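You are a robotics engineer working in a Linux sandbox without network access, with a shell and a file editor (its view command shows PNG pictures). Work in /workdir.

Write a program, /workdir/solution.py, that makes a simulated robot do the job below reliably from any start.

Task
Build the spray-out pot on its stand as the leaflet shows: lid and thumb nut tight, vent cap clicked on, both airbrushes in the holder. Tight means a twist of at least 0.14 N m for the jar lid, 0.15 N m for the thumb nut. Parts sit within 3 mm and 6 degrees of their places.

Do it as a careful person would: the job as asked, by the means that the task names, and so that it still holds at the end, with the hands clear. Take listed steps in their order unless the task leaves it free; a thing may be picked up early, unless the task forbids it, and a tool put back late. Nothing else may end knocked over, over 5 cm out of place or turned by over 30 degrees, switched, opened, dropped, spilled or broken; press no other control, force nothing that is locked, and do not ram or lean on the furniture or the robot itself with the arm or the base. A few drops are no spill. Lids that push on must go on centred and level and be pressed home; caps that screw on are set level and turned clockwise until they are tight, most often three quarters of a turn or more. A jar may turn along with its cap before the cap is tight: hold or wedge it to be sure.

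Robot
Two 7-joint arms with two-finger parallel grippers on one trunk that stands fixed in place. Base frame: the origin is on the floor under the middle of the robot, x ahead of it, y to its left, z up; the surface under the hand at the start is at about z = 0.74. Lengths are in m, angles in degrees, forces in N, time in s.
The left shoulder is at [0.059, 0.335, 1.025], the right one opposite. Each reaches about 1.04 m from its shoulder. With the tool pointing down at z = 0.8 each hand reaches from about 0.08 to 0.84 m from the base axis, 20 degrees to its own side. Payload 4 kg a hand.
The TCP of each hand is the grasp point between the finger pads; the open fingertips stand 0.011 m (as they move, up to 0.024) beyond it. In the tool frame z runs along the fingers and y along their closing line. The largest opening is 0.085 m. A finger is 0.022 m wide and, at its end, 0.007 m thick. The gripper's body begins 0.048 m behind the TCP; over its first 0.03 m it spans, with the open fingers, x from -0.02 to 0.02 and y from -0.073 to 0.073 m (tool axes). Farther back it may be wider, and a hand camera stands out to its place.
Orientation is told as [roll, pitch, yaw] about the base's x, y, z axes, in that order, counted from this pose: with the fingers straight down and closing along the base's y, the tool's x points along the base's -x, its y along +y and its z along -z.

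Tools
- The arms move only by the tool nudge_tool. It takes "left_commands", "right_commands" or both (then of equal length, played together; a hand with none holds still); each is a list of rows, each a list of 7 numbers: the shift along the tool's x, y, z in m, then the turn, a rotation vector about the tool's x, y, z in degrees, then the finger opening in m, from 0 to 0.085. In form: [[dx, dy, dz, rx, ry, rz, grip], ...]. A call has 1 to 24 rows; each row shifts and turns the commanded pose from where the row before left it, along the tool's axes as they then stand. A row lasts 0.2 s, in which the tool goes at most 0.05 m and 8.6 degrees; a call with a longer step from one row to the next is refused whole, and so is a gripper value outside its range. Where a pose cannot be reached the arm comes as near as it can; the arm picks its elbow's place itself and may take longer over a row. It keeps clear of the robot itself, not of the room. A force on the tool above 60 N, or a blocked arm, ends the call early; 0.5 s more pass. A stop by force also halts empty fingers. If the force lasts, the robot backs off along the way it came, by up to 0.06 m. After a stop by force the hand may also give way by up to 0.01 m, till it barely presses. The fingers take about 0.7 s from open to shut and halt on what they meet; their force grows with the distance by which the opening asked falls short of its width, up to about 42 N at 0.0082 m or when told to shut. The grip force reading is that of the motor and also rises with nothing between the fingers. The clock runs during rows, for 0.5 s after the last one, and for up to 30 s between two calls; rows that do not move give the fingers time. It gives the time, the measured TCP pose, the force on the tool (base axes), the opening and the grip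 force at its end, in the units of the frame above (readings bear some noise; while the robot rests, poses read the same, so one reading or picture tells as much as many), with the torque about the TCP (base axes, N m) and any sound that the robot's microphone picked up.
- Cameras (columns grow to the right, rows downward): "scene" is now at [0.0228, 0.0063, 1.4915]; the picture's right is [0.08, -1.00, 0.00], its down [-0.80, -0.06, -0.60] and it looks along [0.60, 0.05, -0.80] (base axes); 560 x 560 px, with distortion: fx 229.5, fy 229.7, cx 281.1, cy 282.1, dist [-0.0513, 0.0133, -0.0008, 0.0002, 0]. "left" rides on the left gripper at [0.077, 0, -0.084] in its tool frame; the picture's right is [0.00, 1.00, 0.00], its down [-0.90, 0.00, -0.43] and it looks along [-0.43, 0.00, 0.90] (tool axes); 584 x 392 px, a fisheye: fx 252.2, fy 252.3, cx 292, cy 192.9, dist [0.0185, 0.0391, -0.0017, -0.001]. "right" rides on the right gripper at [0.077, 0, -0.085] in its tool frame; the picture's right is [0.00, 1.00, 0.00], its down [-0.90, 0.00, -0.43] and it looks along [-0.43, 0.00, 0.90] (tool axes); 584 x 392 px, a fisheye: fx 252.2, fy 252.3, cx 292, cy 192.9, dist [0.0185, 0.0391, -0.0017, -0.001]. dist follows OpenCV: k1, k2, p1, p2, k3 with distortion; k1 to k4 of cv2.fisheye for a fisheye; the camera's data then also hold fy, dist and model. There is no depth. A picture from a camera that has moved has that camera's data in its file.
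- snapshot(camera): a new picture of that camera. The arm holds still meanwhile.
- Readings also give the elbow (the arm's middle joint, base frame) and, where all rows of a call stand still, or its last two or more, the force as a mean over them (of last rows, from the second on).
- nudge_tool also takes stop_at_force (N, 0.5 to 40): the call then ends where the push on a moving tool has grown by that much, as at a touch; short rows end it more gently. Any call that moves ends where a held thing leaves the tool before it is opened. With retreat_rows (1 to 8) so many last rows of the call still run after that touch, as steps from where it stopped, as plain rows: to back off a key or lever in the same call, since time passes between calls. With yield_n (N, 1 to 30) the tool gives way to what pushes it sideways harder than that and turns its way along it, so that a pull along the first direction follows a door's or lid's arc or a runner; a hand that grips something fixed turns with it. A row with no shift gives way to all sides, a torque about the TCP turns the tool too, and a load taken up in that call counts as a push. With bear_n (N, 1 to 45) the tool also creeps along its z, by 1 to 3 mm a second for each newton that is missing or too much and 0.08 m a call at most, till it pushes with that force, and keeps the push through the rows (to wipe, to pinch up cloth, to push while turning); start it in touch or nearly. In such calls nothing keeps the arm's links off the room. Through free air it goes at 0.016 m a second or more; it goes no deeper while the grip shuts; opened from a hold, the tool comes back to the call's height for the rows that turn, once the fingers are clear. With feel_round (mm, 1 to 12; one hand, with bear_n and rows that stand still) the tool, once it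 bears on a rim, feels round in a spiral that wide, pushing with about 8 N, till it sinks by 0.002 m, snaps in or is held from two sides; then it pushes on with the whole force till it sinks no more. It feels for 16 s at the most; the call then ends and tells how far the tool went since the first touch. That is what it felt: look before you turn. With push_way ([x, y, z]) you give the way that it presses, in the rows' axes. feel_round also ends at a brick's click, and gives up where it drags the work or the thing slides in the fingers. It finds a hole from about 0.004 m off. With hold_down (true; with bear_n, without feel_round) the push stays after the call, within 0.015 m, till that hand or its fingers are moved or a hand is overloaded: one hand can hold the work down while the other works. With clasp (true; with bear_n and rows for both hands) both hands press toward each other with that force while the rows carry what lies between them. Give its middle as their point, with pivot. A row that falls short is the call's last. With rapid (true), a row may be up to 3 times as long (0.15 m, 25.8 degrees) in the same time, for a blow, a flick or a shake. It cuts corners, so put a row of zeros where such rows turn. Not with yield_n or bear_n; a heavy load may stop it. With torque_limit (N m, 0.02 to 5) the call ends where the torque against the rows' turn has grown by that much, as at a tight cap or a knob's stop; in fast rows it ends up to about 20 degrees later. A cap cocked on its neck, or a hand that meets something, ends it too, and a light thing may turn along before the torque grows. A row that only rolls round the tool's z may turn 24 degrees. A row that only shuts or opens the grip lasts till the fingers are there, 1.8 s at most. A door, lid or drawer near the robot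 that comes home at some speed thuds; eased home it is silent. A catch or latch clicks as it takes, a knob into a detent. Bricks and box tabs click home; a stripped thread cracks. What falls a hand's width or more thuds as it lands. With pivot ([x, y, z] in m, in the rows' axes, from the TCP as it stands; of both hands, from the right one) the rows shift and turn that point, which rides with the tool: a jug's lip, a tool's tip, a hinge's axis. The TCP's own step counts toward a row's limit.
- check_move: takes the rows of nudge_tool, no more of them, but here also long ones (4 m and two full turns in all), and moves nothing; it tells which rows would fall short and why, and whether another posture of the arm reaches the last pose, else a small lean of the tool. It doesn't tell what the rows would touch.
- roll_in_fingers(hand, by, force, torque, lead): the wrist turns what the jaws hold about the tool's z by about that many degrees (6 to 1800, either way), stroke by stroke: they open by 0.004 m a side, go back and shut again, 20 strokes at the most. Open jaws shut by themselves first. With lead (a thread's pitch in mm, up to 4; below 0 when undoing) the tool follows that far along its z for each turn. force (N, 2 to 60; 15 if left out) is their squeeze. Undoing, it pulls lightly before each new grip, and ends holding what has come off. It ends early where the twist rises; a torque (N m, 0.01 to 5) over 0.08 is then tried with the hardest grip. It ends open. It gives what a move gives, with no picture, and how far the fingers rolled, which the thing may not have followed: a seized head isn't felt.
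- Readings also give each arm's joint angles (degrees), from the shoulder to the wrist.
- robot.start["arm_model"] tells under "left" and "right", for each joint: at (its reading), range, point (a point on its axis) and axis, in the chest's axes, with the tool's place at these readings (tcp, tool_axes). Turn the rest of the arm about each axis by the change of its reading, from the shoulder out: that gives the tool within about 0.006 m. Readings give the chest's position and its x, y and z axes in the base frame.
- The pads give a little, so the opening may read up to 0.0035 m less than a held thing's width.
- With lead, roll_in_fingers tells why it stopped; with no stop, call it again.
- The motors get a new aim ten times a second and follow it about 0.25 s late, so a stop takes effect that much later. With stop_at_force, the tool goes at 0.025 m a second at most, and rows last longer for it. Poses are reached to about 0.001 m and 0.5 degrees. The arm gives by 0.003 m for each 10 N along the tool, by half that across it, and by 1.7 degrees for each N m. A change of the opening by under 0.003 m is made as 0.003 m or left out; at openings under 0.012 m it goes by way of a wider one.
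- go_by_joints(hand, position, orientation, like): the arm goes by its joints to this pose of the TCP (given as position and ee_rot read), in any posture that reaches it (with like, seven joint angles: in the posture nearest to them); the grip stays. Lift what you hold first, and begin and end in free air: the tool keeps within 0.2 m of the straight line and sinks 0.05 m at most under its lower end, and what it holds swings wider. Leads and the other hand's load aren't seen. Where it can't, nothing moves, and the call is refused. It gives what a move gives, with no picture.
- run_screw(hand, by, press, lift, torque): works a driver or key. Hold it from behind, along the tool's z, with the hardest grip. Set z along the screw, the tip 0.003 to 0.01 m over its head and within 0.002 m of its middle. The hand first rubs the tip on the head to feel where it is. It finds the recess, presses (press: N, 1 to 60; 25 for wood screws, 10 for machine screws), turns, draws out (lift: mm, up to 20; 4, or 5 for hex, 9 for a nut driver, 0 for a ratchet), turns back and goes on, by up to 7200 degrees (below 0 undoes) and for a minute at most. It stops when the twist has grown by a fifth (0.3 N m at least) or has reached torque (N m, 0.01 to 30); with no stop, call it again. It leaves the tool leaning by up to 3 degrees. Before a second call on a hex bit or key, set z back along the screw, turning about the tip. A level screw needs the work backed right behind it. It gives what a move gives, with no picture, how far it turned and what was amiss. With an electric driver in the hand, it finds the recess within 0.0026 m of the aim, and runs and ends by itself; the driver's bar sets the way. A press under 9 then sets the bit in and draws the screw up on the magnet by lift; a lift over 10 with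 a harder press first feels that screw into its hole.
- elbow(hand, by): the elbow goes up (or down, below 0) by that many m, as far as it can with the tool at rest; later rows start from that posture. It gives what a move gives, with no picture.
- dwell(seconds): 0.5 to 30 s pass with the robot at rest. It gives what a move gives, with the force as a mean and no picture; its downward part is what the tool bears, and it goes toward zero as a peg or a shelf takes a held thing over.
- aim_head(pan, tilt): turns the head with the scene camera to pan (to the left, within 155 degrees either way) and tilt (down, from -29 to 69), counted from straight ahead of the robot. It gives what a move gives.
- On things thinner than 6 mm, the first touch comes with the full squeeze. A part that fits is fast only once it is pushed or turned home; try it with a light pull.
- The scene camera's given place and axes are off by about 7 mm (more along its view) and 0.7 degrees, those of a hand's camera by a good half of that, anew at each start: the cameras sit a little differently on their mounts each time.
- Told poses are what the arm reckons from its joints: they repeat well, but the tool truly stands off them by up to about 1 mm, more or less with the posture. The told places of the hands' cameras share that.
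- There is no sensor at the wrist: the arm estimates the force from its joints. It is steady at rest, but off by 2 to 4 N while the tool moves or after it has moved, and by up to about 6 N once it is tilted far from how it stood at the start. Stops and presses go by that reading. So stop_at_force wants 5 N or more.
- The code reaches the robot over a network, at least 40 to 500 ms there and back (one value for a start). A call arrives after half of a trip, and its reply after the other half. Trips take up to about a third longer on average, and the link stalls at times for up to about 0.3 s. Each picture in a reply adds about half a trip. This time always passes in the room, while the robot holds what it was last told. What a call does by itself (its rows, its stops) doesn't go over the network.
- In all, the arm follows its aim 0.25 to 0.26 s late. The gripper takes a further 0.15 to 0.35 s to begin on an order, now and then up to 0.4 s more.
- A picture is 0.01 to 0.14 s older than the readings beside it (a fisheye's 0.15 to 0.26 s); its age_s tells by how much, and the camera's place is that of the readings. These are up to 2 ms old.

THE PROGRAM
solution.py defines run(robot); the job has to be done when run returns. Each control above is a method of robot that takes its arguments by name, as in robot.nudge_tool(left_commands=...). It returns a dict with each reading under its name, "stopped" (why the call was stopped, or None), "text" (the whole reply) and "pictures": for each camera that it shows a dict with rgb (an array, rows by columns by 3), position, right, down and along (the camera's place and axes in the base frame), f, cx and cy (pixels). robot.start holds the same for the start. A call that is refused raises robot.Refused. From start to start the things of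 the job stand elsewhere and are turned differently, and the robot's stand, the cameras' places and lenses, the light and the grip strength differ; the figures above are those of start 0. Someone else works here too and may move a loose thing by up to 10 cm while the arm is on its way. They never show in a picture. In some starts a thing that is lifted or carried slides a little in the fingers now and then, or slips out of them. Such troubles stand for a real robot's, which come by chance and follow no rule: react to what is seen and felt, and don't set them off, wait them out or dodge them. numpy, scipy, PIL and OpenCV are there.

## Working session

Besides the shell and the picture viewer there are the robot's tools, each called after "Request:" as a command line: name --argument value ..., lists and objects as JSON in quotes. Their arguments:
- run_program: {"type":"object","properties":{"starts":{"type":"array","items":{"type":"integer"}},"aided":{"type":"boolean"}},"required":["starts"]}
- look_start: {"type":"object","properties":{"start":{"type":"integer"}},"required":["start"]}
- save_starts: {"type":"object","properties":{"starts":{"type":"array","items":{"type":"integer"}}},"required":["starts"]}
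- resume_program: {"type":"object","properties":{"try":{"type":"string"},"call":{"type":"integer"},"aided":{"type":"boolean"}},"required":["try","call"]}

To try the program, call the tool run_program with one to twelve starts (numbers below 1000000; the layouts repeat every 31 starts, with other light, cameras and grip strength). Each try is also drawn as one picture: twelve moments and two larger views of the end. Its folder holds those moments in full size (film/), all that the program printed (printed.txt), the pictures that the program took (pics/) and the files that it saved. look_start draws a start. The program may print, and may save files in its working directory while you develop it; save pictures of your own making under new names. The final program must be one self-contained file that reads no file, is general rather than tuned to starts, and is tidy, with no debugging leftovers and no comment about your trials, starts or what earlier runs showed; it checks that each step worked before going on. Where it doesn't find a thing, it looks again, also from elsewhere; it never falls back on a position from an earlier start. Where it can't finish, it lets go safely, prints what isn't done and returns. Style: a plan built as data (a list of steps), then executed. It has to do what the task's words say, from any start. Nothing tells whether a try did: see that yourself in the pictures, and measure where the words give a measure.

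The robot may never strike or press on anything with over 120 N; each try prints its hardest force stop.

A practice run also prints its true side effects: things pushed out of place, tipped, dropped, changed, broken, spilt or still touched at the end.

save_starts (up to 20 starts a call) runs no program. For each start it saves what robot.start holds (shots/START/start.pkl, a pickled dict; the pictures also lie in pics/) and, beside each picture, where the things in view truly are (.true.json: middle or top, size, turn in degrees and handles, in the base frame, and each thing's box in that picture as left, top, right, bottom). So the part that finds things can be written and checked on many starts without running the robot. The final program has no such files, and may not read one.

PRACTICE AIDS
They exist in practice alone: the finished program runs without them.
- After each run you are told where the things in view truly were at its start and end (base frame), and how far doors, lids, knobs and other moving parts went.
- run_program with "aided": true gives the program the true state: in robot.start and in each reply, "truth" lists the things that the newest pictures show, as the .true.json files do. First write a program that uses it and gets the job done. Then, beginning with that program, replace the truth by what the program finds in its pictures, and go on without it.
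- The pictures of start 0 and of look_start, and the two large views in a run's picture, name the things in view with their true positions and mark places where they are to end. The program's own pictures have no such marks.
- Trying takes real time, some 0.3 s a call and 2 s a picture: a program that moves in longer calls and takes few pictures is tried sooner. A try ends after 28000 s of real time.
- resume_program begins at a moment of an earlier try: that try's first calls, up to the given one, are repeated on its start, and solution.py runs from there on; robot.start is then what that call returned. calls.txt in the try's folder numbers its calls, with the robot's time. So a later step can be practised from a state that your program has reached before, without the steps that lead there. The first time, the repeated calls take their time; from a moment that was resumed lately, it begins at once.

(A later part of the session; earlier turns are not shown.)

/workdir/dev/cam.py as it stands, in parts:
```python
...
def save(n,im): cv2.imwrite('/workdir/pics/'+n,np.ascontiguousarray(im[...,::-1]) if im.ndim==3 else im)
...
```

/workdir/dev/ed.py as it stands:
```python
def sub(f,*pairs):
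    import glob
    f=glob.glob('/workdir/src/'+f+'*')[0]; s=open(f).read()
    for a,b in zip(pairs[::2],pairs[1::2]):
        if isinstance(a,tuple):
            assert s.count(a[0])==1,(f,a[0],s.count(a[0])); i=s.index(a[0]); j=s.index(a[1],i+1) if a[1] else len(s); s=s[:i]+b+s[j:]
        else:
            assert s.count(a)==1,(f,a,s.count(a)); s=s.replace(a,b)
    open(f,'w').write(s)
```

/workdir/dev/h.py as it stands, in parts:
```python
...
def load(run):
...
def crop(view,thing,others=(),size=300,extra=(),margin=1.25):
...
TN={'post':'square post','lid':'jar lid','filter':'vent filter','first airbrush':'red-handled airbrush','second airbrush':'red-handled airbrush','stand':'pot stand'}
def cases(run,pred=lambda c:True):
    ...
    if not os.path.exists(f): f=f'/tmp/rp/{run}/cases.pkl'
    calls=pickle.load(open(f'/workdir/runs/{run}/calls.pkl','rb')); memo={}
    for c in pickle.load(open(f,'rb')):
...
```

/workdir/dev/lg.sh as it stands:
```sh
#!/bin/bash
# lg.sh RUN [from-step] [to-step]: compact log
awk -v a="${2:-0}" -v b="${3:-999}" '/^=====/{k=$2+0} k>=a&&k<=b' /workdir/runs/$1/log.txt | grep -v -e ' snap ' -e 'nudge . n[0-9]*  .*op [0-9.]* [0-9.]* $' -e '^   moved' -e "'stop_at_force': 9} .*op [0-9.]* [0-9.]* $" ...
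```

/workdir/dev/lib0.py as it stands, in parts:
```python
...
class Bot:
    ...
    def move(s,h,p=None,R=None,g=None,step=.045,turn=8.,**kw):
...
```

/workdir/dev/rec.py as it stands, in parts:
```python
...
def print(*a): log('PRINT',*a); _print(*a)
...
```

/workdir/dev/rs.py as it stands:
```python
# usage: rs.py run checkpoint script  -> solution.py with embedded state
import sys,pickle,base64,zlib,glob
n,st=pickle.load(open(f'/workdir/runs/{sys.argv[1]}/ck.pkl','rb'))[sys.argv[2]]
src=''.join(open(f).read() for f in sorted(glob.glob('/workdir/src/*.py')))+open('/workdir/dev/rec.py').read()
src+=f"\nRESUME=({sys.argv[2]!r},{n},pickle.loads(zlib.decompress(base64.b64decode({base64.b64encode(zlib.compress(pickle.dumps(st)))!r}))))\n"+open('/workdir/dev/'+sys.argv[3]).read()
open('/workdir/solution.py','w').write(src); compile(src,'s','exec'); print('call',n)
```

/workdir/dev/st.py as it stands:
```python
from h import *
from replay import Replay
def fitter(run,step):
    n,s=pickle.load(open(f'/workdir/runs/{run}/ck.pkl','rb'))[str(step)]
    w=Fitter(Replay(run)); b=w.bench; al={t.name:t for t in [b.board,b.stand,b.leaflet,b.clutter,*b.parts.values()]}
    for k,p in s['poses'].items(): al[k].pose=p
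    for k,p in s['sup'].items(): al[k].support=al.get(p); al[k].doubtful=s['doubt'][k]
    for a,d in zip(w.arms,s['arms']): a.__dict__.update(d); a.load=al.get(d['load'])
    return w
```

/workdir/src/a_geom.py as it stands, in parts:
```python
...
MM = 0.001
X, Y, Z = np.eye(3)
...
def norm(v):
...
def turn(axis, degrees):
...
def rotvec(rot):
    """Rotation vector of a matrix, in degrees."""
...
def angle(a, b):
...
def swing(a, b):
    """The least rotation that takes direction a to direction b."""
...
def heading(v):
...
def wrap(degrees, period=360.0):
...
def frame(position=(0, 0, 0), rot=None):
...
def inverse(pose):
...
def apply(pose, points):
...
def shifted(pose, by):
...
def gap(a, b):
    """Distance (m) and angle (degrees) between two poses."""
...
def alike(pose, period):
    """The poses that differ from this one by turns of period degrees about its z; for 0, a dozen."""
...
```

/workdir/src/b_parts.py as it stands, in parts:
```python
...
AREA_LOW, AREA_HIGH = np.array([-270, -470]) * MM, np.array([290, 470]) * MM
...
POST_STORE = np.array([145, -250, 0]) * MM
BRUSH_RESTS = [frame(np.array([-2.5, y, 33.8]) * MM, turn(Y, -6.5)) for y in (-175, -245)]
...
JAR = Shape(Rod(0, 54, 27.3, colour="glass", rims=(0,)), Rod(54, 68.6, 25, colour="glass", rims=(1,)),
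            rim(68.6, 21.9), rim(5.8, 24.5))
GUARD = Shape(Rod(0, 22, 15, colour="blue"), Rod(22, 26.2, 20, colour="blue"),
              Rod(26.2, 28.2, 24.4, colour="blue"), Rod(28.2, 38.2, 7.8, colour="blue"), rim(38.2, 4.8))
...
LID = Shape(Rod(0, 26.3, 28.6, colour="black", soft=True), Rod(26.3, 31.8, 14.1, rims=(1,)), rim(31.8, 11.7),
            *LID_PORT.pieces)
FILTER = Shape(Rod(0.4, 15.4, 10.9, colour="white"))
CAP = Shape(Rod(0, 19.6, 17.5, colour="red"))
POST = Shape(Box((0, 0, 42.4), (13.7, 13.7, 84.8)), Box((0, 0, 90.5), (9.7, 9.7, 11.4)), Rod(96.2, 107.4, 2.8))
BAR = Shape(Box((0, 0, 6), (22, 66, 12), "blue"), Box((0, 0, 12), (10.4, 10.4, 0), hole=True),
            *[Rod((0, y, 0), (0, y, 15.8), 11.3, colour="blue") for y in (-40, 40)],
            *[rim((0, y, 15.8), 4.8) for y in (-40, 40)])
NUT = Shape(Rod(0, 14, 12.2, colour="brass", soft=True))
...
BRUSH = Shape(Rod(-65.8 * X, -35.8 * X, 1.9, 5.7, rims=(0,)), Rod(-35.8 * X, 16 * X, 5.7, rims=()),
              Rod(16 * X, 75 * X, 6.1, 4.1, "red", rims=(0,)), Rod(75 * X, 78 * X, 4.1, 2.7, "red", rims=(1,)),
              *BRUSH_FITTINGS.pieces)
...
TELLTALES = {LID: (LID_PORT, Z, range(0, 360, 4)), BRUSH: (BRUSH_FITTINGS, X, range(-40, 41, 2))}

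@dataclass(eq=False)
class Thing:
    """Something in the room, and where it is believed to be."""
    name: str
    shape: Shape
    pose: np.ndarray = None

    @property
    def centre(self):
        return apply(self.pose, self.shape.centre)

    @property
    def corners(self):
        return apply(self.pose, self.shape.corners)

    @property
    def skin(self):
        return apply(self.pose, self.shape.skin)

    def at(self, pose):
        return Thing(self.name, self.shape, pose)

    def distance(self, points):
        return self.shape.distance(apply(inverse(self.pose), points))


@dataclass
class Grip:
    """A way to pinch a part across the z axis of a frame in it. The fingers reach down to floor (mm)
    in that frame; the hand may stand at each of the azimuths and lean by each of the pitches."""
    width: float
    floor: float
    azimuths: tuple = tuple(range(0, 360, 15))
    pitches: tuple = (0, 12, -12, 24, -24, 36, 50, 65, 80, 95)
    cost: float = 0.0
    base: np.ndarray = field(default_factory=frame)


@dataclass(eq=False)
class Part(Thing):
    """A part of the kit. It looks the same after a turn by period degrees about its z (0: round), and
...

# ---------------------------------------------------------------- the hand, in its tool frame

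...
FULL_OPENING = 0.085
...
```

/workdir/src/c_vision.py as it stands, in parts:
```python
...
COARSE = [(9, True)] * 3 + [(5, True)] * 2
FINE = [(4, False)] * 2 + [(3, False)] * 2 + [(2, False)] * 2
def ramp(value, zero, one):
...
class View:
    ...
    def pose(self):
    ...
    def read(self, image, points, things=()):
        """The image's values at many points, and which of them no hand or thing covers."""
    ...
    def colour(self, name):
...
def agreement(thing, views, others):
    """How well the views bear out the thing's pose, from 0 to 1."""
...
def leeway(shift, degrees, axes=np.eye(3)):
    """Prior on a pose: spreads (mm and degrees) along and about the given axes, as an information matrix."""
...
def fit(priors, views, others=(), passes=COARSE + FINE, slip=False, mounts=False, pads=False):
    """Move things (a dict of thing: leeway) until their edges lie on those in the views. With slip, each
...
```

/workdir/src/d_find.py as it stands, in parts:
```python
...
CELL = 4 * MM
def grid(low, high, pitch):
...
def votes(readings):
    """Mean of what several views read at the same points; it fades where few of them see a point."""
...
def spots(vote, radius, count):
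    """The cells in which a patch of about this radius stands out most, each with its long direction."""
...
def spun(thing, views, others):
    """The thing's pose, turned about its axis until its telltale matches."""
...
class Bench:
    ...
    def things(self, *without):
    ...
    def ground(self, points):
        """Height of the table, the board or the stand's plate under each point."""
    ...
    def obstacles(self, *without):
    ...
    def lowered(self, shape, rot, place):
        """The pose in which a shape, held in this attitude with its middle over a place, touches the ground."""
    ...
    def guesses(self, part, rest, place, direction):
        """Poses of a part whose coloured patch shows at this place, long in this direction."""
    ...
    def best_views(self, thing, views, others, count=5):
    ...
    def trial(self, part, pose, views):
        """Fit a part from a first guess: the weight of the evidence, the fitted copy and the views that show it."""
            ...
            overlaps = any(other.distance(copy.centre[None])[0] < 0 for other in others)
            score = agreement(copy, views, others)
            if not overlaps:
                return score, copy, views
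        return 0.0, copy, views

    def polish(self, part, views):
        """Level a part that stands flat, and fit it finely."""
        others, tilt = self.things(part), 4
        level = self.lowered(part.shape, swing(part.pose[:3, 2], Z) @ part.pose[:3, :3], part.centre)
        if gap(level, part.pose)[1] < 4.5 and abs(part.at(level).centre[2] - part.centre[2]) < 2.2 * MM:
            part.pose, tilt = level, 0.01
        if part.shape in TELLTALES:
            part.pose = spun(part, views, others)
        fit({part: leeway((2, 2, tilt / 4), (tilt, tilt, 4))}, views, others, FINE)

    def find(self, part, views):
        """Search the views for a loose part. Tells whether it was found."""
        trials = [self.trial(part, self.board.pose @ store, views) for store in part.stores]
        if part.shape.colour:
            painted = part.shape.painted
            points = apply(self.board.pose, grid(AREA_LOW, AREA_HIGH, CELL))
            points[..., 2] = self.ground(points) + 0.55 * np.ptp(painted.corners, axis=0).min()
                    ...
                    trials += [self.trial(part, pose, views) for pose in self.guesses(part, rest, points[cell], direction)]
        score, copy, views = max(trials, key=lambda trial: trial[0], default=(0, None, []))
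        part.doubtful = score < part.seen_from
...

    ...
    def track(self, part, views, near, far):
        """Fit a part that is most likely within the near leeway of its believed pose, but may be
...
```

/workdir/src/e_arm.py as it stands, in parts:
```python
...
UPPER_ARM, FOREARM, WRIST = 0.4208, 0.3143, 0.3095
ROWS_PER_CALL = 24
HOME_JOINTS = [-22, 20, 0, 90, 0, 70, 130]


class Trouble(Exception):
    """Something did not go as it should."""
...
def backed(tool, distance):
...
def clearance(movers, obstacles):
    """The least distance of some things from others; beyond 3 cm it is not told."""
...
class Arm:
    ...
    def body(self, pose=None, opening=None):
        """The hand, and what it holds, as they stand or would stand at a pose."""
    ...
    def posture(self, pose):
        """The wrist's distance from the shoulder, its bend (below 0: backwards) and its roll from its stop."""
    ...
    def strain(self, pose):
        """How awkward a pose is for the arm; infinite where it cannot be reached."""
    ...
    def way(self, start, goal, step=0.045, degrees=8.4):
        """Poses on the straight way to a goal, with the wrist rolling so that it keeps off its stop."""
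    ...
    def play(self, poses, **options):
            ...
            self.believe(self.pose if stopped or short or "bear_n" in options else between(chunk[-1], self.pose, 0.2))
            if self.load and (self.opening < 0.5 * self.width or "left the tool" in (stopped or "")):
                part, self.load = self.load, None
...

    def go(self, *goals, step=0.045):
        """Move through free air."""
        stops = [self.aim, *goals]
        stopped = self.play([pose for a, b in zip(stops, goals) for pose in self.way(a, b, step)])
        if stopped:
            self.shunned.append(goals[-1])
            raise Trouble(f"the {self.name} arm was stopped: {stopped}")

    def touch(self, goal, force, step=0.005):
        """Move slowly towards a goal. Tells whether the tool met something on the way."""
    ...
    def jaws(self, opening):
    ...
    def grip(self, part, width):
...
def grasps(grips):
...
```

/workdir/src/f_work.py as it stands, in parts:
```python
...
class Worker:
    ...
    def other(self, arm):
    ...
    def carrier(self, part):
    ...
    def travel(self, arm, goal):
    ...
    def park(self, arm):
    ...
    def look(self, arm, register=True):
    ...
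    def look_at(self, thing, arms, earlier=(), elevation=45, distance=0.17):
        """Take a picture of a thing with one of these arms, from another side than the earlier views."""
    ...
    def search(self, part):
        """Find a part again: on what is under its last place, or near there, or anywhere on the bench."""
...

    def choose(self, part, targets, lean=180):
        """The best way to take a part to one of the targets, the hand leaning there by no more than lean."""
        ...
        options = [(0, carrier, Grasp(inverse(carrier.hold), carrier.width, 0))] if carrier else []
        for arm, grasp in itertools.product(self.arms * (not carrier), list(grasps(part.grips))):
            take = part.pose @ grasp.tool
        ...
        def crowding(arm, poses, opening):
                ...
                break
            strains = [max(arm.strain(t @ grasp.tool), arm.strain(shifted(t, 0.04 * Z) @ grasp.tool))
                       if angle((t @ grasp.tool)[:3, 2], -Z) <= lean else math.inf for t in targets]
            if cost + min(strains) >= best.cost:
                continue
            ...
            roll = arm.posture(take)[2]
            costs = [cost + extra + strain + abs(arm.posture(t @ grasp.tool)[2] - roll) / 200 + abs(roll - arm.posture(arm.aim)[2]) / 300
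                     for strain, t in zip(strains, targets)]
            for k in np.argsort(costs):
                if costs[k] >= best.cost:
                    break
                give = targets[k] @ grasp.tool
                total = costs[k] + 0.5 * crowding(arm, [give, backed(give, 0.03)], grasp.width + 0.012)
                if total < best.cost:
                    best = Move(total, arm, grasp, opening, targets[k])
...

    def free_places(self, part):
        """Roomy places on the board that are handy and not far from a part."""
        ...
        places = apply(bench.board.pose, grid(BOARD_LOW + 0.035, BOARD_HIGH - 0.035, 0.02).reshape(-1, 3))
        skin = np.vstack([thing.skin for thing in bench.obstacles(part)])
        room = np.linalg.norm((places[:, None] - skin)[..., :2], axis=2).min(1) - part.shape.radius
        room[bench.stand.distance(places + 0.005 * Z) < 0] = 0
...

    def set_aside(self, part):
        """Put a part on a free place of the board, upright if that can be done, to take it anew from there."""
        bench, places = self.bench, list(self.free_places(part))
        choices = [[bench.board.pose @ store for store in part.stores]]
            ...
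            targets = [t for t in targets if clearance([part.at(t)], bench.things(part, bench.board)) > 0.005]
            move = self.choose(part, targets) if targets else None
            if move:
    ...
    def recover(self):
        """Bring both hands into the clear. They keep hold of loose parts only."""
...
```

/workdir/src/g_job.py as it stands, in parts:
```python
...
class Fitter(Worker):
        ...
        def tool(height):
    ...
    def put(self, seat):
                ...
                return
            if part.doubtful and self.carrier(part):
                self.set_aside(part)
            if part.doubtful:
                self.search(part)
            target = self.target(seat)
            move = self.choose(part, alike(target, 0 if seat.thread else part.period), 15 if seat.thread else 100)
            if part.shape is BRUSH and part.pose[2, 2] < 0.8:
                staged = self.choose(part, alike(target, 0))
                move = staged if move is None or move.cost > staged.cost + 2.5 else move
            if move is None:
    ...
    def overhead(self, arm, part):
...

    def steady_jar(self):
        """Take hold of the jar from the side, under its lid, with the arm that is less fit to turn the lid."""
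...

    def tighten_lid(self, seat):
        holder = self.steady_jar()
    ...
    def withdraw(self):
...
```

View /workdir/pics/o.png

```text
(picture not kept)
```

```bash
cd /workdir/dev; cat > t16.py <<'E'
from st import *
for run in sys.argv[1:]:
  w=fitter(run,4); b=w.bench; jar,lid=b.parts['jar'],b.parts['lid']
  print(run,[w.overhead(a,lid) for a in w.arms])
  for arm in w.arms:
    for pitch in (80,-80,72,-72,65):
        out=[]
        for g in grasps([Grip(55,20,pitches=(pitch,))]):
            poses=[backed(shifted(g.tool,jar.pose[:3,3]),k) for k in (0,.025,.05)]
            s=max(map(arm.strain,poses))
            if s<math.inf:
                H=[arm.body(p,FULL_OPENING)[0] for p in poses]
                r,n=min((clearance(H,[o]),o.name) for o in b.obstacles(jar))
                o=w.other(arm); top=w.station(o,lid)
                c=min(clearance(o.body(top@frame(-.005*-Z,turn(Z,y)),.074),arm.body(poses[0],.055)) for y in range(0,360,15))
                out.append('%d:%.1f/%d%s/%d'%(heading(g.tool[:3,2]),s,r*1000,n[:5],c*1000))
        print(arm.name,pitch,' '.join(out))
E
python3 t16.py 023_start22
```

```text
023_start22 [0.6050991581334965, inf]
left 80 -105:1.1/-8vent /5 -90:0.5/-5clutt/5 -75:0.8/2clutt/5 14:1.0/7filte/5 29:1.0/10stand/5 44:0.7/1stand/5 59:0.5/-5stand/5
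left -80 14:0.0/10stand/11 29:0.0/10stand/11 44:0.0/1stand/10 59:0.1/-3stand/10 -105:1.0/-5vent /11 -90:0.0/-5clutt/11 -75:0.0/2clutt/11 -60:0.0/9stand/11
left 72 -105:0.6/5vent /-8 -90:0.5/9stand/-8 -75:0.7/9stand/-8 -60:1.0/9stand/-8 29:0.9/10stand/-8 44:0.6/9stand/-8 59:0.4/9stand/-8 74:1.6/-1stand/-8
left -72 14:0.0/10stand/1 29:0.0/10stand/1 44:0.0/9stand/1 59:0.0/1stand/1 74:1.5/-9stand/1 -105:0.4/-4vent /2 -90:0.0/9stand/2 -75:0.0/9stand/2 -60:0.0/9stand/2
left 65 -105:0.3/10stand/-15 -90:0.4/9stand/-15 -75:0.6/9stand/-14 -60:0.9/9stand/-14 29:0.8/10stand/-14 44:0.5/10stand/-14 59:0.4/10stand/-14 74:0.6/-1stand/-14
right 80 0:0.7/-1filte/5 74:0.8/-5stand/5 89:0.5/-9stand/5 104:0.1/-5stand/5
right -80 0:0.1/9stand/11 74:0.0/-13stand/10 89:0.0/-12stand/10 104:0.0/-14stand/10
right 72 0:0.6/5filte/-8 74:0.7/-1stand/-8 89:0.4/-8stand/-9 104:0.0/0stand/-9
right -72 0:0.1/9stand/1 74:0.0/-9stand/1 89:0.0/-8stand/1 104:0.0/-9stand/1
right 65 0:0.4/9stand/-14 74:0.6/-1stand/-14 89:0.3/-2stand/-14 104:0.0/0stand/-14
```

```bash
cd /workdir; python3 - <<'E'
exec(open('/workdir/dev/ed.py').read())
sub('b',
('@dataclass(eq=False)\nclass Part(Thing):','# ---------------------------------------------------------------- the hand'),
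'''@dataclass(eq=False)
class Part(Thing):
    """A part of the kit. It looks the same after a turn by period degrees about its z (0: round), and
    counts as seen from this agreement on. It is fitted with one of its grips; the rough grips only do
    for moving it about. It lies in one of its rests, best first, or stands in one of its stores."""
    seen_from: float = 0.5
    period: int = 0
    grips: list = ()
    rough_grips: list = ()
    rests: list = ()
    stores: list = ()
    support: Thing = None
    doubtful: bool = True


JAR_SIDE_GRIP = Grip(55, 20, range(0, 360, 5), (80,))


def tipped(axis, *degrees):
    return [turn(axis, d) for d in degrees]


def all_round(width, heights, azimuths=range(0, 180, 30), depths=(3, 9), askew=(0,)):
    """Grips from above, from the sides and from below that reach some mm past points on the z axis."""
    return [Grip(width, -depth, (0, 180), (0,), 3 - depth / 6 + abs(height - heights[0]) / 8 + abs(roll) / 6,
                 frame(height * MM * Z, turn(Z, azimuth) @ turn(Y, pitch) @ turn(X, roll)))
            for height, azimuth, depth, roll in itertools.product(heights, azimuths, depths, askew)
            for pitch in range(0, 360, 15)]


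def make_airbrush(name):
    ends, leans = (0, 180), (0, 10, -10, 20, -20)

    def from_the_side(rolls, pitches):
        return [Grip(11, floor, ends, pitches, 1 + (x - 22) / 12 + (floor + 5) / 2, frame(x * MM * X, turn(X, side * roll)))
                for x, side, roll, floor in itertools.product((22, 32, 42), (-1, 1), rolls, (-5, -3.5))]

    grips = [Grip(12, -9, ends, leans, 0, frame(4 * MM * X))]
    grips += [Grip(12, -9, ends, leans, 1.5, frame(19 * MM * X, turn(X, roll))) for roll in (-12, 12)]
    grips += from_the_side(range(70, 101, 5), (0, 12, -12, 24))
    rough_grips = from_the_side((40, 55, 85, 115, 130), (0, 20, -20, 40, -40))
    return Part(name, BRUSH, None, 0.42, 360, grips, rough_grips, tipped(X, 80, -80), BRUSH_RESTS)


def make_parts():
    past_the_port = (0, 20, 40, 140, 160, 180, 200, 220, 320, 340)
    parts = [
        Part("post", POST, None, 0.33, 90, [Grip(13.9, 52, (0, 90, 180, 270)), *all_round(13.9, [62], (0, 90), (3, 5.5))],
             all_round(13.9, (42, 20), (0, 90), (3, 5.5), (0, -12, 12)), tipped(Y, 90), [frame(POST_STORE)]),
        Part("lid", LID, None, 0.3, 360, [Grip(57.2, 12, past_the_port)],
             all_round(57.2, (13, 5, 21), range(0, 180, 20)), tipped(Y, 0, 90, 180)),
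        Part("holder bar", BAR, None, 0.5, 180, [Grip(22, 2, (90, 270))],
             all_round(22, (6, 3, 9), [90], (3, 5), (0, -12, 12, -24, 24)), tipped(Y, 0, 90, 180)),
        Part("splash guard", GUARD, None, 0.48, 0, [Grip(16, 29.7), Grip(30, 5, cost=4)],
             all_round(30, (8, 2)) + all_round(49, [27]), tipped(Y, 0, 71, 149, 180)),
        Part("vent cap", CAP, None, 0.5, 0, [Grip(35, 9.5)], all_round(35, (10, 4, 16)), tipped(Y, 0, 90)),
        make_airbrush("first airbrush"),
        make_airbrush("second airbrush"),
        Part("thumb nut", NUT, None, 0.36, 0, [Grip(24.6, 3)], all_round(24.6, (7, 2, 12)), tipped(Y, 0, 90)),
        Part("filter", FILTER, None, 0.45, 0, [Grip(22, 7.5)], all_round(22, (8, 3, 13)), tipped(Y, 0, 90)),
        Part("jar", JAR, None, 0.2, 0, [Grip(55, 33)], all_round(55, (34, 20, 44), depths=[10]), tipped(Y, 0, 90, 180)),
    ]
    return {part.name: part for part in parts}


''')
sub('d',
('    def polish(self, part, views):','    def find(self'),'''    def polish(self, part, views):
        """Fit a part finely, as it leans or set level, whichever the views bear out."""
        others, rot, fits = self.things(part), part.pose[:3, :3], []
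        level = self.lowered(part.shape, swing(rot[:, 2], Z) @ rot, part.centre)
        for pose, tilt, favour in [(part.pose, 4, 0)] + [(level, 0.01, 0.04)] * (gap(level, part.pose)[1] < 10):
            copy, prior = part.at(pose), leeway((2, 2, tilt / 4), (tilt, tilt, 4))
            fit({copy: prior}, views, others, COARSE[3:] + FINE)
            if part.shape in TELLTALES:
                copy.pose = spun(copy, views, others)
                fit({copy: prior}, views, others, FINE)
            fits.append((agreement(copy, views, others) + favour, copy.pose))
        part.pose = max(fits, key=lambda pair: pair[0])[1]
        if not part.period:
            part.pose = part.pose @ frame(rot=turn(Z, heading(-Z @ part.pose[:3, :3])))

''',
('        if part.shape.colour:\n            painted','        score, copy, views = max(trials'),'''        painted, colour = part.shape.painted, part.shape.colour or "black"
        if not any(trial[0] > part.seen_from for trial in trials):
            points = apply(self.board.pose, grid(AREA_LOW, AREA_HIGH, CELL))
            points[..., 2] = self.ground(points) + 0.55 * np.ptp(painted.corners, axis=0).min()
            covers = self.things(part, self.board, self.clutter, *[self.stand] * (colour != "black"))
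            vote = votes([view.read(view.colour(colour), points, covers) for view in views])
            for cell, direction in spots(vote, painted.radius, 4):
                for rest in part.rests:
                    trials += [self.trial(part, pose, views) for pose in self.guesses(part, rest, points[cell], direction)]
''',
'''            score = agreement(copy, views, others)
            if score > best:
''','''            moved = np.r_[copy.centre - believed.centre, np.radians(rotvec((copy.pose @ inverse(believed.pose))[:3, :3]))]
            score = agreement(copy, views, others) - 0.015 * min(moved @ far @ moved, 8)
            if score > best:
''')
sub('e',
'''        if stopped:
            self.shunned.append(goals[-1])
''','''        if stopped and LEFT_THE_TOOL in stopped:
            self.go(*goals, step=step)
        elif stopped:
            self.shunned.append(goals[-1])
''',
'''        """Move through free air."""''','''        """Move through free air. Empty fingers that come off a thing are no reason to stop."""''',
'''"left the tool" in (stopped or "")''','''LEFT_THE_TOOL in (stopped or "")''',
'''ROWS_PER_CALL = 24
''','''ROWS_PER_CALL = 24
LEFT_THE_TOOL = "left the tool"
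''')
sub('f',
'''    def choose(self, part, targets, lean=180):''','''    def choose(self, part, grips, targets, lean=180):''',
'list(grasps(part.grips))','list(grasps(grips))',
('            strains = [max(arm.strain(t @','            if cost + min(strains)'),'''            gives = [target @ grasp.tool for target in targets]
            strains = [max(arm.strain(give), arm.strain(shifted(give, 0.04 * Z))) + angle(give[:3, 2], -Z) / 60
                       if angle(give[:3, 2], -Z) <= lean else math.inf for give in gives]
''',
('            costs = [cost + extra + strain','            for k in np.argsort(costs)'),'''            cost += extra + abs(roll - arm.posture(arm.aim)[2]) / 300
            costs = [cost + strain + abs(arm.posture(give)[2] - roll) / 200 for strain, give in zip(strains, gives)]
''',
'''                give = targets[k] @ grasp.tool
                total = costs[k] + 0.5 * crowding(arm, [give, backed(give, 0.03)], grasp.width + 0.012)
''','''                total = costs[k] + 0.5 * crowding(arm, [gives[k], backed(gives[k], 0.03)], grasp.width + 0.012)
''',
'''    def free_places(self, part):''','''    def free_places(self, part, avoid):''',
'''for thing in bench.obstacles(part)])
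        room =''','''for thing in bench.obstacles(part) + list(avoid)])
        room =''',
'''    def set_aside(self, part):''','''    def set_aside(self, part, avoid=()):''',
'self.free_places(part))','self.free_places(part, avoid))',
'self.choose(part, targets) if targets','self.choose(part, part.grips + part.rough_grips, targets, 100) if targets')
sub('g',
'''self.choose(part, alike(target, 0 if seat.thread else part.period), 15 if seat.thread else 100)''',
'''self.choose(part, part.grips, alike(target, 0 if seat.thread else part.period), 15 if seat.thread else 100)''',
'self.choose(part, alike(target, 0))','self.choose(part, part.grips, alike(target, 0), 100)',
'''                move = staged if move is None or move.cost > staged.cost + 2.5 else move''','''                move = staged if move is None or move.cost > staged.cost + 2.5 else move''',
('    def steady_jar(self):','    def tighten_lid'),'''    def side_approach(self):
        """From where the jar can be held while the other arm turns the lid: the arm, its pose at
        the jar, the places that its hand passes, and the loose parts that are in its way."""
        bench, options = self.bench, []
        jar, loose = bench.parts["jar"], [part for part in bench.things() if isinstance(part, Part) and not part.support]
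        for arm, grasp in itertools.product(self.arms, list(grasps([JAR_SIDE_GRIP]))):
            poses = [backed(shifted(grasp.tool, jar.pose[:3, 3]), back) for back in (0, 0.025, 0.05)]
            hands = [arm.body(pose, FULL_OPENING)[0] for pose in poses]
            cost = max(map(arm.strain, poses)) + 2 * self.overhead(self.other(arm), bench.parts["lid"])
            if cost < math.inf and clearance(hands, bench.obstacles(jar, *loose)) > 0.002:
                in_the_way = [part for part in loose if clearance(hands, [part]) < 0.003]
                cost += angle(grasp.tool[:3, 2], -arm.side * Y) / 60 + 8 * len(in_the_way)
                cost += 10 * float(ramp(clearance(hands, bench.obstacles(jar, *in_the_way)), 0.008, 0))
                options.append((cost, arm, poses[0], hands, in_the_way))
        if not options:
            raise Trouble("the jar cannot be held from any side")
        return min(options, key=lambda option: option[0])[1:]

    def steady_jar(self):
        """Take hold of the jar from the side, under its lid."""
        jar = self.bench.parts["jar"]
        arm, pose, hands, in_the_way = self.side_approach()
        grasp = inverse(jar.pose) @ pose
        for part in in_the_way:
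            self.locate(part)
            self.set_aside(part, hands)
        self.park(self.other(arm))
        arm.jaws(0.08)
        self.travel(arm, backed(jar.pose @ grasp, 0.05))
        self.look(arm)
        if arm.touch(jar.pose @ grasp, 9):
            raise Trouble("the fingers met something on their way to the jar")
        arm.grip(jar, JAR_SIDE_GRIP.width * MM)
        return arm

''',
'''            if part.doubtful and self.carrier(part):
                self.set_aside(part)
            if part.doubtful:
                self.search(part)
''','''            self.locate(part)
''')
sub('f','''    def choose(self, part, grips''','''    def locate(self, part):
        """Clear up any doubt about where a part is, putting it down first if it is held."""
        if part.doubtful and self.carrier(part):
            self.set_aside(part)
        if part.doubtful:
            self.search(part)

    def choose(self, part, grips''',"targets, lean=180):","targets, lean=100):","part.rough_grips, targets, 100)","part.rough_grips, targets)")
sub('g',"alike(target, 0), 100)","alike(target, 0))")
E
cd dev; cat > t17.py <<'E'
from h import *
from multiprocessing import Pool
def job(run):
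  out=[]
  calls=pickle.load(open(f'/workdir/runs/{run}/calls.pkl','rb'))
  for c,b,p,V in cases(run,lambda c:c['kind']=='find' and sys.argv[1] in c['part']):
    T=[t for v in V for t in v.truth if t['name']==TN.get(p.name,p.name)]
    t0=time.process_time(); p.pose=None; ok=b.find(p,V)
    if p.pose is None: out.append(f"{run} {c['n']} {p.name} NOT FOUND"); continue
    V=b.best_views(p,V,b.things(p))
    t=min(T,key=lambda t:norm(t['centre']-p.centre)); e=(p.centre-t['centre'])*1000; tl=angle(p.pose[:3,2],Z)
    bad=norm(e)>1.8 or abs(tl-t['tilt'])>3.5 or (p.period and tl<30 and abs(wrap(heading(p.pose[:3,0])-90-t['yaw'],p.period))>4)
    if bad or sys.argv[1]: out.append(f"{run} {c['n']} {p.name} {'BAD' if bad else ''} ag %.2f tilt %.1f yaw %.1f true {t['tilt']} {t['yaw']} {np.round(e,1)} %.1fs"%(agreement(p,V,b.things(p)),tl,heading(p.pose[:3,0])-90,time.process_time()-t0))
  return out
for o in Pool(2).imap(job,sys.argv[2:]):
    if o: print('\n'.join(o))
E
time python3 t17.py "" $(ls ../runs | grep ^023)
```

```text
023_start0 40 lid BAD ag 0.51 tilt 179.3 yaw 84.6 true 0 -90.0 [ 5.   0.1 -7.2] 2.3s
023_start0 40 filter BAD ag 0.63 tilt 23.7 yaw -267.5 true 28 -117.0 [0.5 0.4 0.1] 3.8s
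023_start1 40 lid BAD ag 0.56 tilt 168.9 yaw 24.9 true 10 -86.0 [ 4.6 -2.4 -7.6] 2.3s
023_start11 40 lid BAD ag 0.52 tilt 177.7 yaw 56.0 true 0 -59.0 [ 4.3 -1.2 -7.4] 2.2s
023_start16 40 lid BAD ag 0.49 tilt 179.8 yaw 88.2 true 0 -90.0 [ 5.2 -0.1 -7.3] 1.8s
023_start16 40 filter BAD ag 0.67 tilt 4.8 yaw -151.5 true 0 -2.0 [0.7 0.6 0.2] 4.3s
023_start2 40 lid BAD ag 0.65 tilt 168.5 yaw 18.0 true 9 138.0 [ 0.9 -4.  -8.1] 1.9s
023_start20 40 lid BAD ag 0.61 tilt 170.0 yaw 36.5 true 9 97.0 [ 0.5 -2.3 -8.4] 2.9s
023_start22 40 lid BAD ag 0.65 tilt 179.0 yaw 79.8 true 0 -105.0 [ 4.3 -1.  -7.6] 1.6s
023_start6 40 lid BAD ag 0.56 tilt 170.6 yaw 35.7 true 9 5.0 [ 3.5  0.2 -7.8] 2.5s
real	2m40.711s
user	5m8.085s
sys	0m0.651s
```

```bash
cd /workdir; cat > dev/x9.py <<'E'
@experiment
def run(w):
    b=w.bench
    for name,rests in (('vent cap',(90,180)),('thumb nut',(90,180)),('lid',(90,180)),('filter',(90,)),('holder bar',(90,180)),('splash guard',(71,149)),('post',(90,)),('jar',(90,))):
        p=b.parts[name]; keep=p.rests,p.stores
        for r in rests:
            p.rests,p.stores=tipped(Y,r),[]
            try:
                w.set_aside(p); V=[]
                for e,d in ((70,.26),(50,.21),(50,.21),(40,.21)): V.append(w.look_at(p,w.arms,V,e,d))
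                b.track(p,V,leeway(3,4),leeway(10,30)); p.doubtful=False
                if not p.period: p.pose=p.pose@frame(rot=turn(Z,heading(-Z@p.pose[:3,:3])))
            except Trouble as t: print(name,r,t); w.recover()
        p.rests,p.stores=keep
    w.withdraw()
E
python3 dev/rs.py 023_start1 1 x9.py
```

```text
call 40
```

Request:
resume_program --try "023_start1" --call 40 --aided true

```text
start 1: the program ran to its end; ended at 539 s after 193 calls; force stops 0; side effects: none; picture: runs/024_start1/film.png
truly, at the start (base frame, m): jar middle [0.691, 0.307, 0.78], turned -176.0 degrees; splash guard middle [0.592, 0.355, 0.765], turned -172.0 degrees; vent filter middle [0.472, 0.082, 0.754], turned 76.0 degrees; square post middle [0.708, -0.2, 0.8], turned -90.0 degrees; holder bar middle [0.728, 0.076, 0.754], turned 127.0 degrees; red-handled airbrush middle [0.566, -0.125, 0.78], turned -90.0 degrees; red-handled airbrush middle [0.577, -0.278, 0.75], turned 75.0 degrees; jar lid middle [0.458, 0.262, 0.762], turned -86.0 degrees; vent cap middle [0.678, 0.22, 0.756], turned -94.0 degrees; thumb nut middle [0.724, -0.102, 0.753], turned 169.0 degrees; ink middle [0.488, -0.445, 0.777], turned -90.0 degrees; pot stand middle [0.563, 0.05, 0.765], turned -90.0 degrees; pot board middle [0.608, 0.05, 0.751], turned -90.0 degrees; fixative middle [0.558, -0.48, 0.777], turned -90.0 degrees; thinner middle [0.493, -0.515, 0.777], turned -90.0 degrees; pad box middle [0.523, 0.555, 0.754], turned -2.0 degrees
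truly, at the end (base frame, m): jar middle [0.687, 0.316, 0.774], turned 180.0 degrees; splash guard middle [0.563, 0.333, 0.766], turned 63.0 degrees; vent filter middle [0.563, 0.235, 0.757], turned -45.0 degrees; square post middle [0.708, -0.2, 0.8], turned -90.0 degrees; holder bar middle [0.728, 0.076, 0.754], turned 127.0 degrees; red-handled airbrush middle [0.566, -0.124, 0.78], turned -90.0 degrees; red-handled airbrush middle [0.577, -0.278, 0.75], turned 75.0 degrees; jar lid middle [0.458, 0.262, 0.762], turned -86.0 degrees; vent cap middle [0.685, 0.2, 0.763], turned 90.0 degrees; thumb nut middle [0.684, -0.066, 0.753], turned 158.0 degrees; thinner middle [0.493, -0.515, 0.777], turned -90.0 degrees; ink middle [0.488, -0.445, 0.777], turned -90.0 degrees; fixative middle [0.558, -0.48, 0.777], turned -90.0 degrees; pad box middle [0.523, 0.555, 0.754], turned -2.0 degrees; polish tin middle [0.513, 0.635, 0.753], turned -90.0 degrees; folded white t-shirt middle [0.353, -0.66, 0.771], turned -89.0 degrees
vent cap 180 the vent cap cannot be taken to a better place
lid 90 the right arm was stopped: it fell short
lid 180 the lid cannot be taken to a better place
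holder bar 90 the holder bar cannot be taken to a better place
holder bar 180 the holder bar cannot be taken to a better place
post 90 the post cannot be taken to a better place
```

```bash
cd /workdir; W=200 bash dev/lg.sh 024_start1 | grep -v stop_at_force; cd dev; cat > t15.py <<'E'
from st import *
IM=[]
for c,b,p,V in cases(sys.argv[1],lambda c:'believed' in c and c['part'] in sys.argv[2].split(',')):
    IM+=[crop(v,p,b.things(),200,margin=1.3) for v in V[:4]]
C.save('o.png',C.grid(IM,8))
E
python3 t15.py 024_start1 "vent cap,thumb nut,filter,splash guard,jar"
```

```text
CHOOSE vent cap right cost 7.5 open 0.057 take-tilt 45 give-tilt 45 tool [-0.  -9.9 25.9]
SHOWS ['pick'] vent cap True [0.82] [678.3 220.6 746.2] tilt 0.2 yaw -0.7 err [ 0.3  0.6 -0. ] true tilt 0 yaw -94.0
SHOWS [] vent cap True [0.6, 0.68, 0.72] [694.7 199.6 764.2] tilt 91.0 yaw 89.7 err [-0.1 -0.3  1. ] true tilt 90 yaw 90.0
   JUMP vent cap [ 1.2  5.1 -0.2] [-3.  -0.8 -0.3] 0.3s
CHOOSE vent cap None 0.6s
CHOOSE vent cap None 0.6s
CHOOSE vent cap None 0.6s
PRINT vent cap 180 the vent cap cannot be taken to a better place
CHOOSE thumb nut left cost 5.6 open 0.047 take-tilt 30 give-tilt 60 tool [-10.4   0.   25. ]
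SHOWS ['pick'] thumb nut True [0.63] [ 724.2 -102.   746.1] tilt 0.1 yaw -4.9 err [0.2 0.  0.1] true tilt 0 yaw 169.0
SHOWS [] thumb nut True [0.57, 0.76, 0.64] [681.5 -75.2 758.6] tilt 89.8 yaw 123.2 err [ 0.5 -1.2  0.6] true tilt 89 yaw -179.0
   JUMP thumb nut [-2.5 -1.9  0.1] [0.1 0.1 0.2] 0.2s
CHOOSE thumb nut right cost 7.8 open 0.047 take-tilt 30 give-tilt 60 tool [-18.    0.   -8.4]
SHOWS ['pick'] thumb nut True [0.67] [681.5 -75.2 758.6] tilt 89.8 yaw 90.1 err [ 0.5 -1.2  0.7] true tilt 89 yaw -179.0
SHOWS [] thumb nut True [0.68, 0.78, 0.75] [684.2 -66.6 761.9] tilt 177.4 yaw -45.2 err [ 0.1 -0.3  1.9] true tilt 180 yaw 158.0
CHOOSE lid right cost 8.0 open 0.079 take-tilt 54 give-tilt 48 tool [-7.  -2.5 20.4]
  #122 t271.4 nudge r n16  [0.4559, 0.1699, 0.8319] [31.9, 33.6, -117.1] F [0.1, 0.4, 1.4] op 0.0791 0.0 right hand out of reach, approached as far as the arm can: row 12 (row 12: the arm would meet t
PRINT lid 90 the right arm was stopped: it fell short
CHOOSE lid None 0.6s
CHOOSE lid None 0.6s
CHOOSE lid None 0.6s
PRINT lid 180 the lid cannot be taken to a better place
CHOOSE filter left cost 6.8 open 0.034 take-tilt 45 give-tilt 45 tool [ 0.  14.8 27.8]
SHOWS ['pick'] filter True [0.72] [472.4  81.9 745.7] tilt 0.0 yaw 0.7 err [ 0.5 -0.1 -0.4] true tilt 0 yaw 76.0
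SHOWS [] filter True [0.56, 0.49, 0.59] [568.3 240.  757. ] tilt 89.3 yaw -44.4 err [-0.3 -0.7  0.1] true tilt 90 yaw -45.0
CHOOSE holder bar None 1.3s
CHOOSE holder bar None 1.3s
CHOOSE holder bar None 0.5s
PRINT holder bar 90 the holder bar cannot be taken to a better place
CHOOSE holder bar None 0.3s
CHOOSE holder bar None 0.3s
PRINT holder bar 180 the holder bar cannot be taken to a better place
CHOOSE splash guard left cost 2.4 open 0.038 take-tilt 12 give-tilt 65 tool [-1.3  2.2 55.6]
SHOWS ['pick'] splash guard True [0.81] [592.6 354.3 746.1] tilt 0.1 yaw -0.2 err [ 0.7 -0.7  0.2] true tilt 0 yaw -172.0
SHOWS [] splash guard True [0.71, 0.77, 0.57] [578.  324.1 759.2] tilt 71.0 yaw 134.6 err [-0.  -0.4  0.5] true tilt 71 yaw 3.0
   JUMP splash guard [ 2.2  2.4 -1.2] [-0.3  1.  -3. ] 0.6s
CHOOSE splash guard left cost 3.6 open 0.071 take-tilt 34 give-tilt 44 tool [-11.7   0.   23.9]
SHOWS ['pick'] splash guard True [0.81] [577.3 324.  759. ] tilt 70.8 yaw 130.5 err [-0.4 -0.3  0.3] true tilt 71 yaw 3.0
SHOWS [] splash guard True [0.73, 0.58, 0.63] [563.7 322.6 782.5] tilt 147.6 yaw -91.6 err [ 0.7 -0.2  0.4] true tilt 147 yaw 63.0
   JUMP splash guard [ 0.7 -1.6 -1.4] [ 1.4  0.7 -1. ] 0.7s
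CHOOSE post None 3.6s
CHOOSE post None 3.0s
CHOOSE post None 3.5s
PRINT post 90 the post cannot be taken to a better place
CHOOSE jar left cost 3.2 open 0.077 take-tilt 45 give-tilt 45 tool [ 0.  7. 41.]
SHOWS ['pick'] jar True [0.38] [691.8 307.1 746.1] tilt 0.2 yaw 0.5 err [0.7 0.1 0.4] true tilt 0 yaw -176.0
SHOWS [] jar True [0.32, 0.4, 0.29] [687.4 349.7 773.8] tilt 89.6 yaw -0.0 err [ 0.4 -0.6  0. ] true tilt 90 yaw 180.0
   JUMP jar [4.6 0.3 0.3] [-0.2  4.   0.1] 3.7s
```

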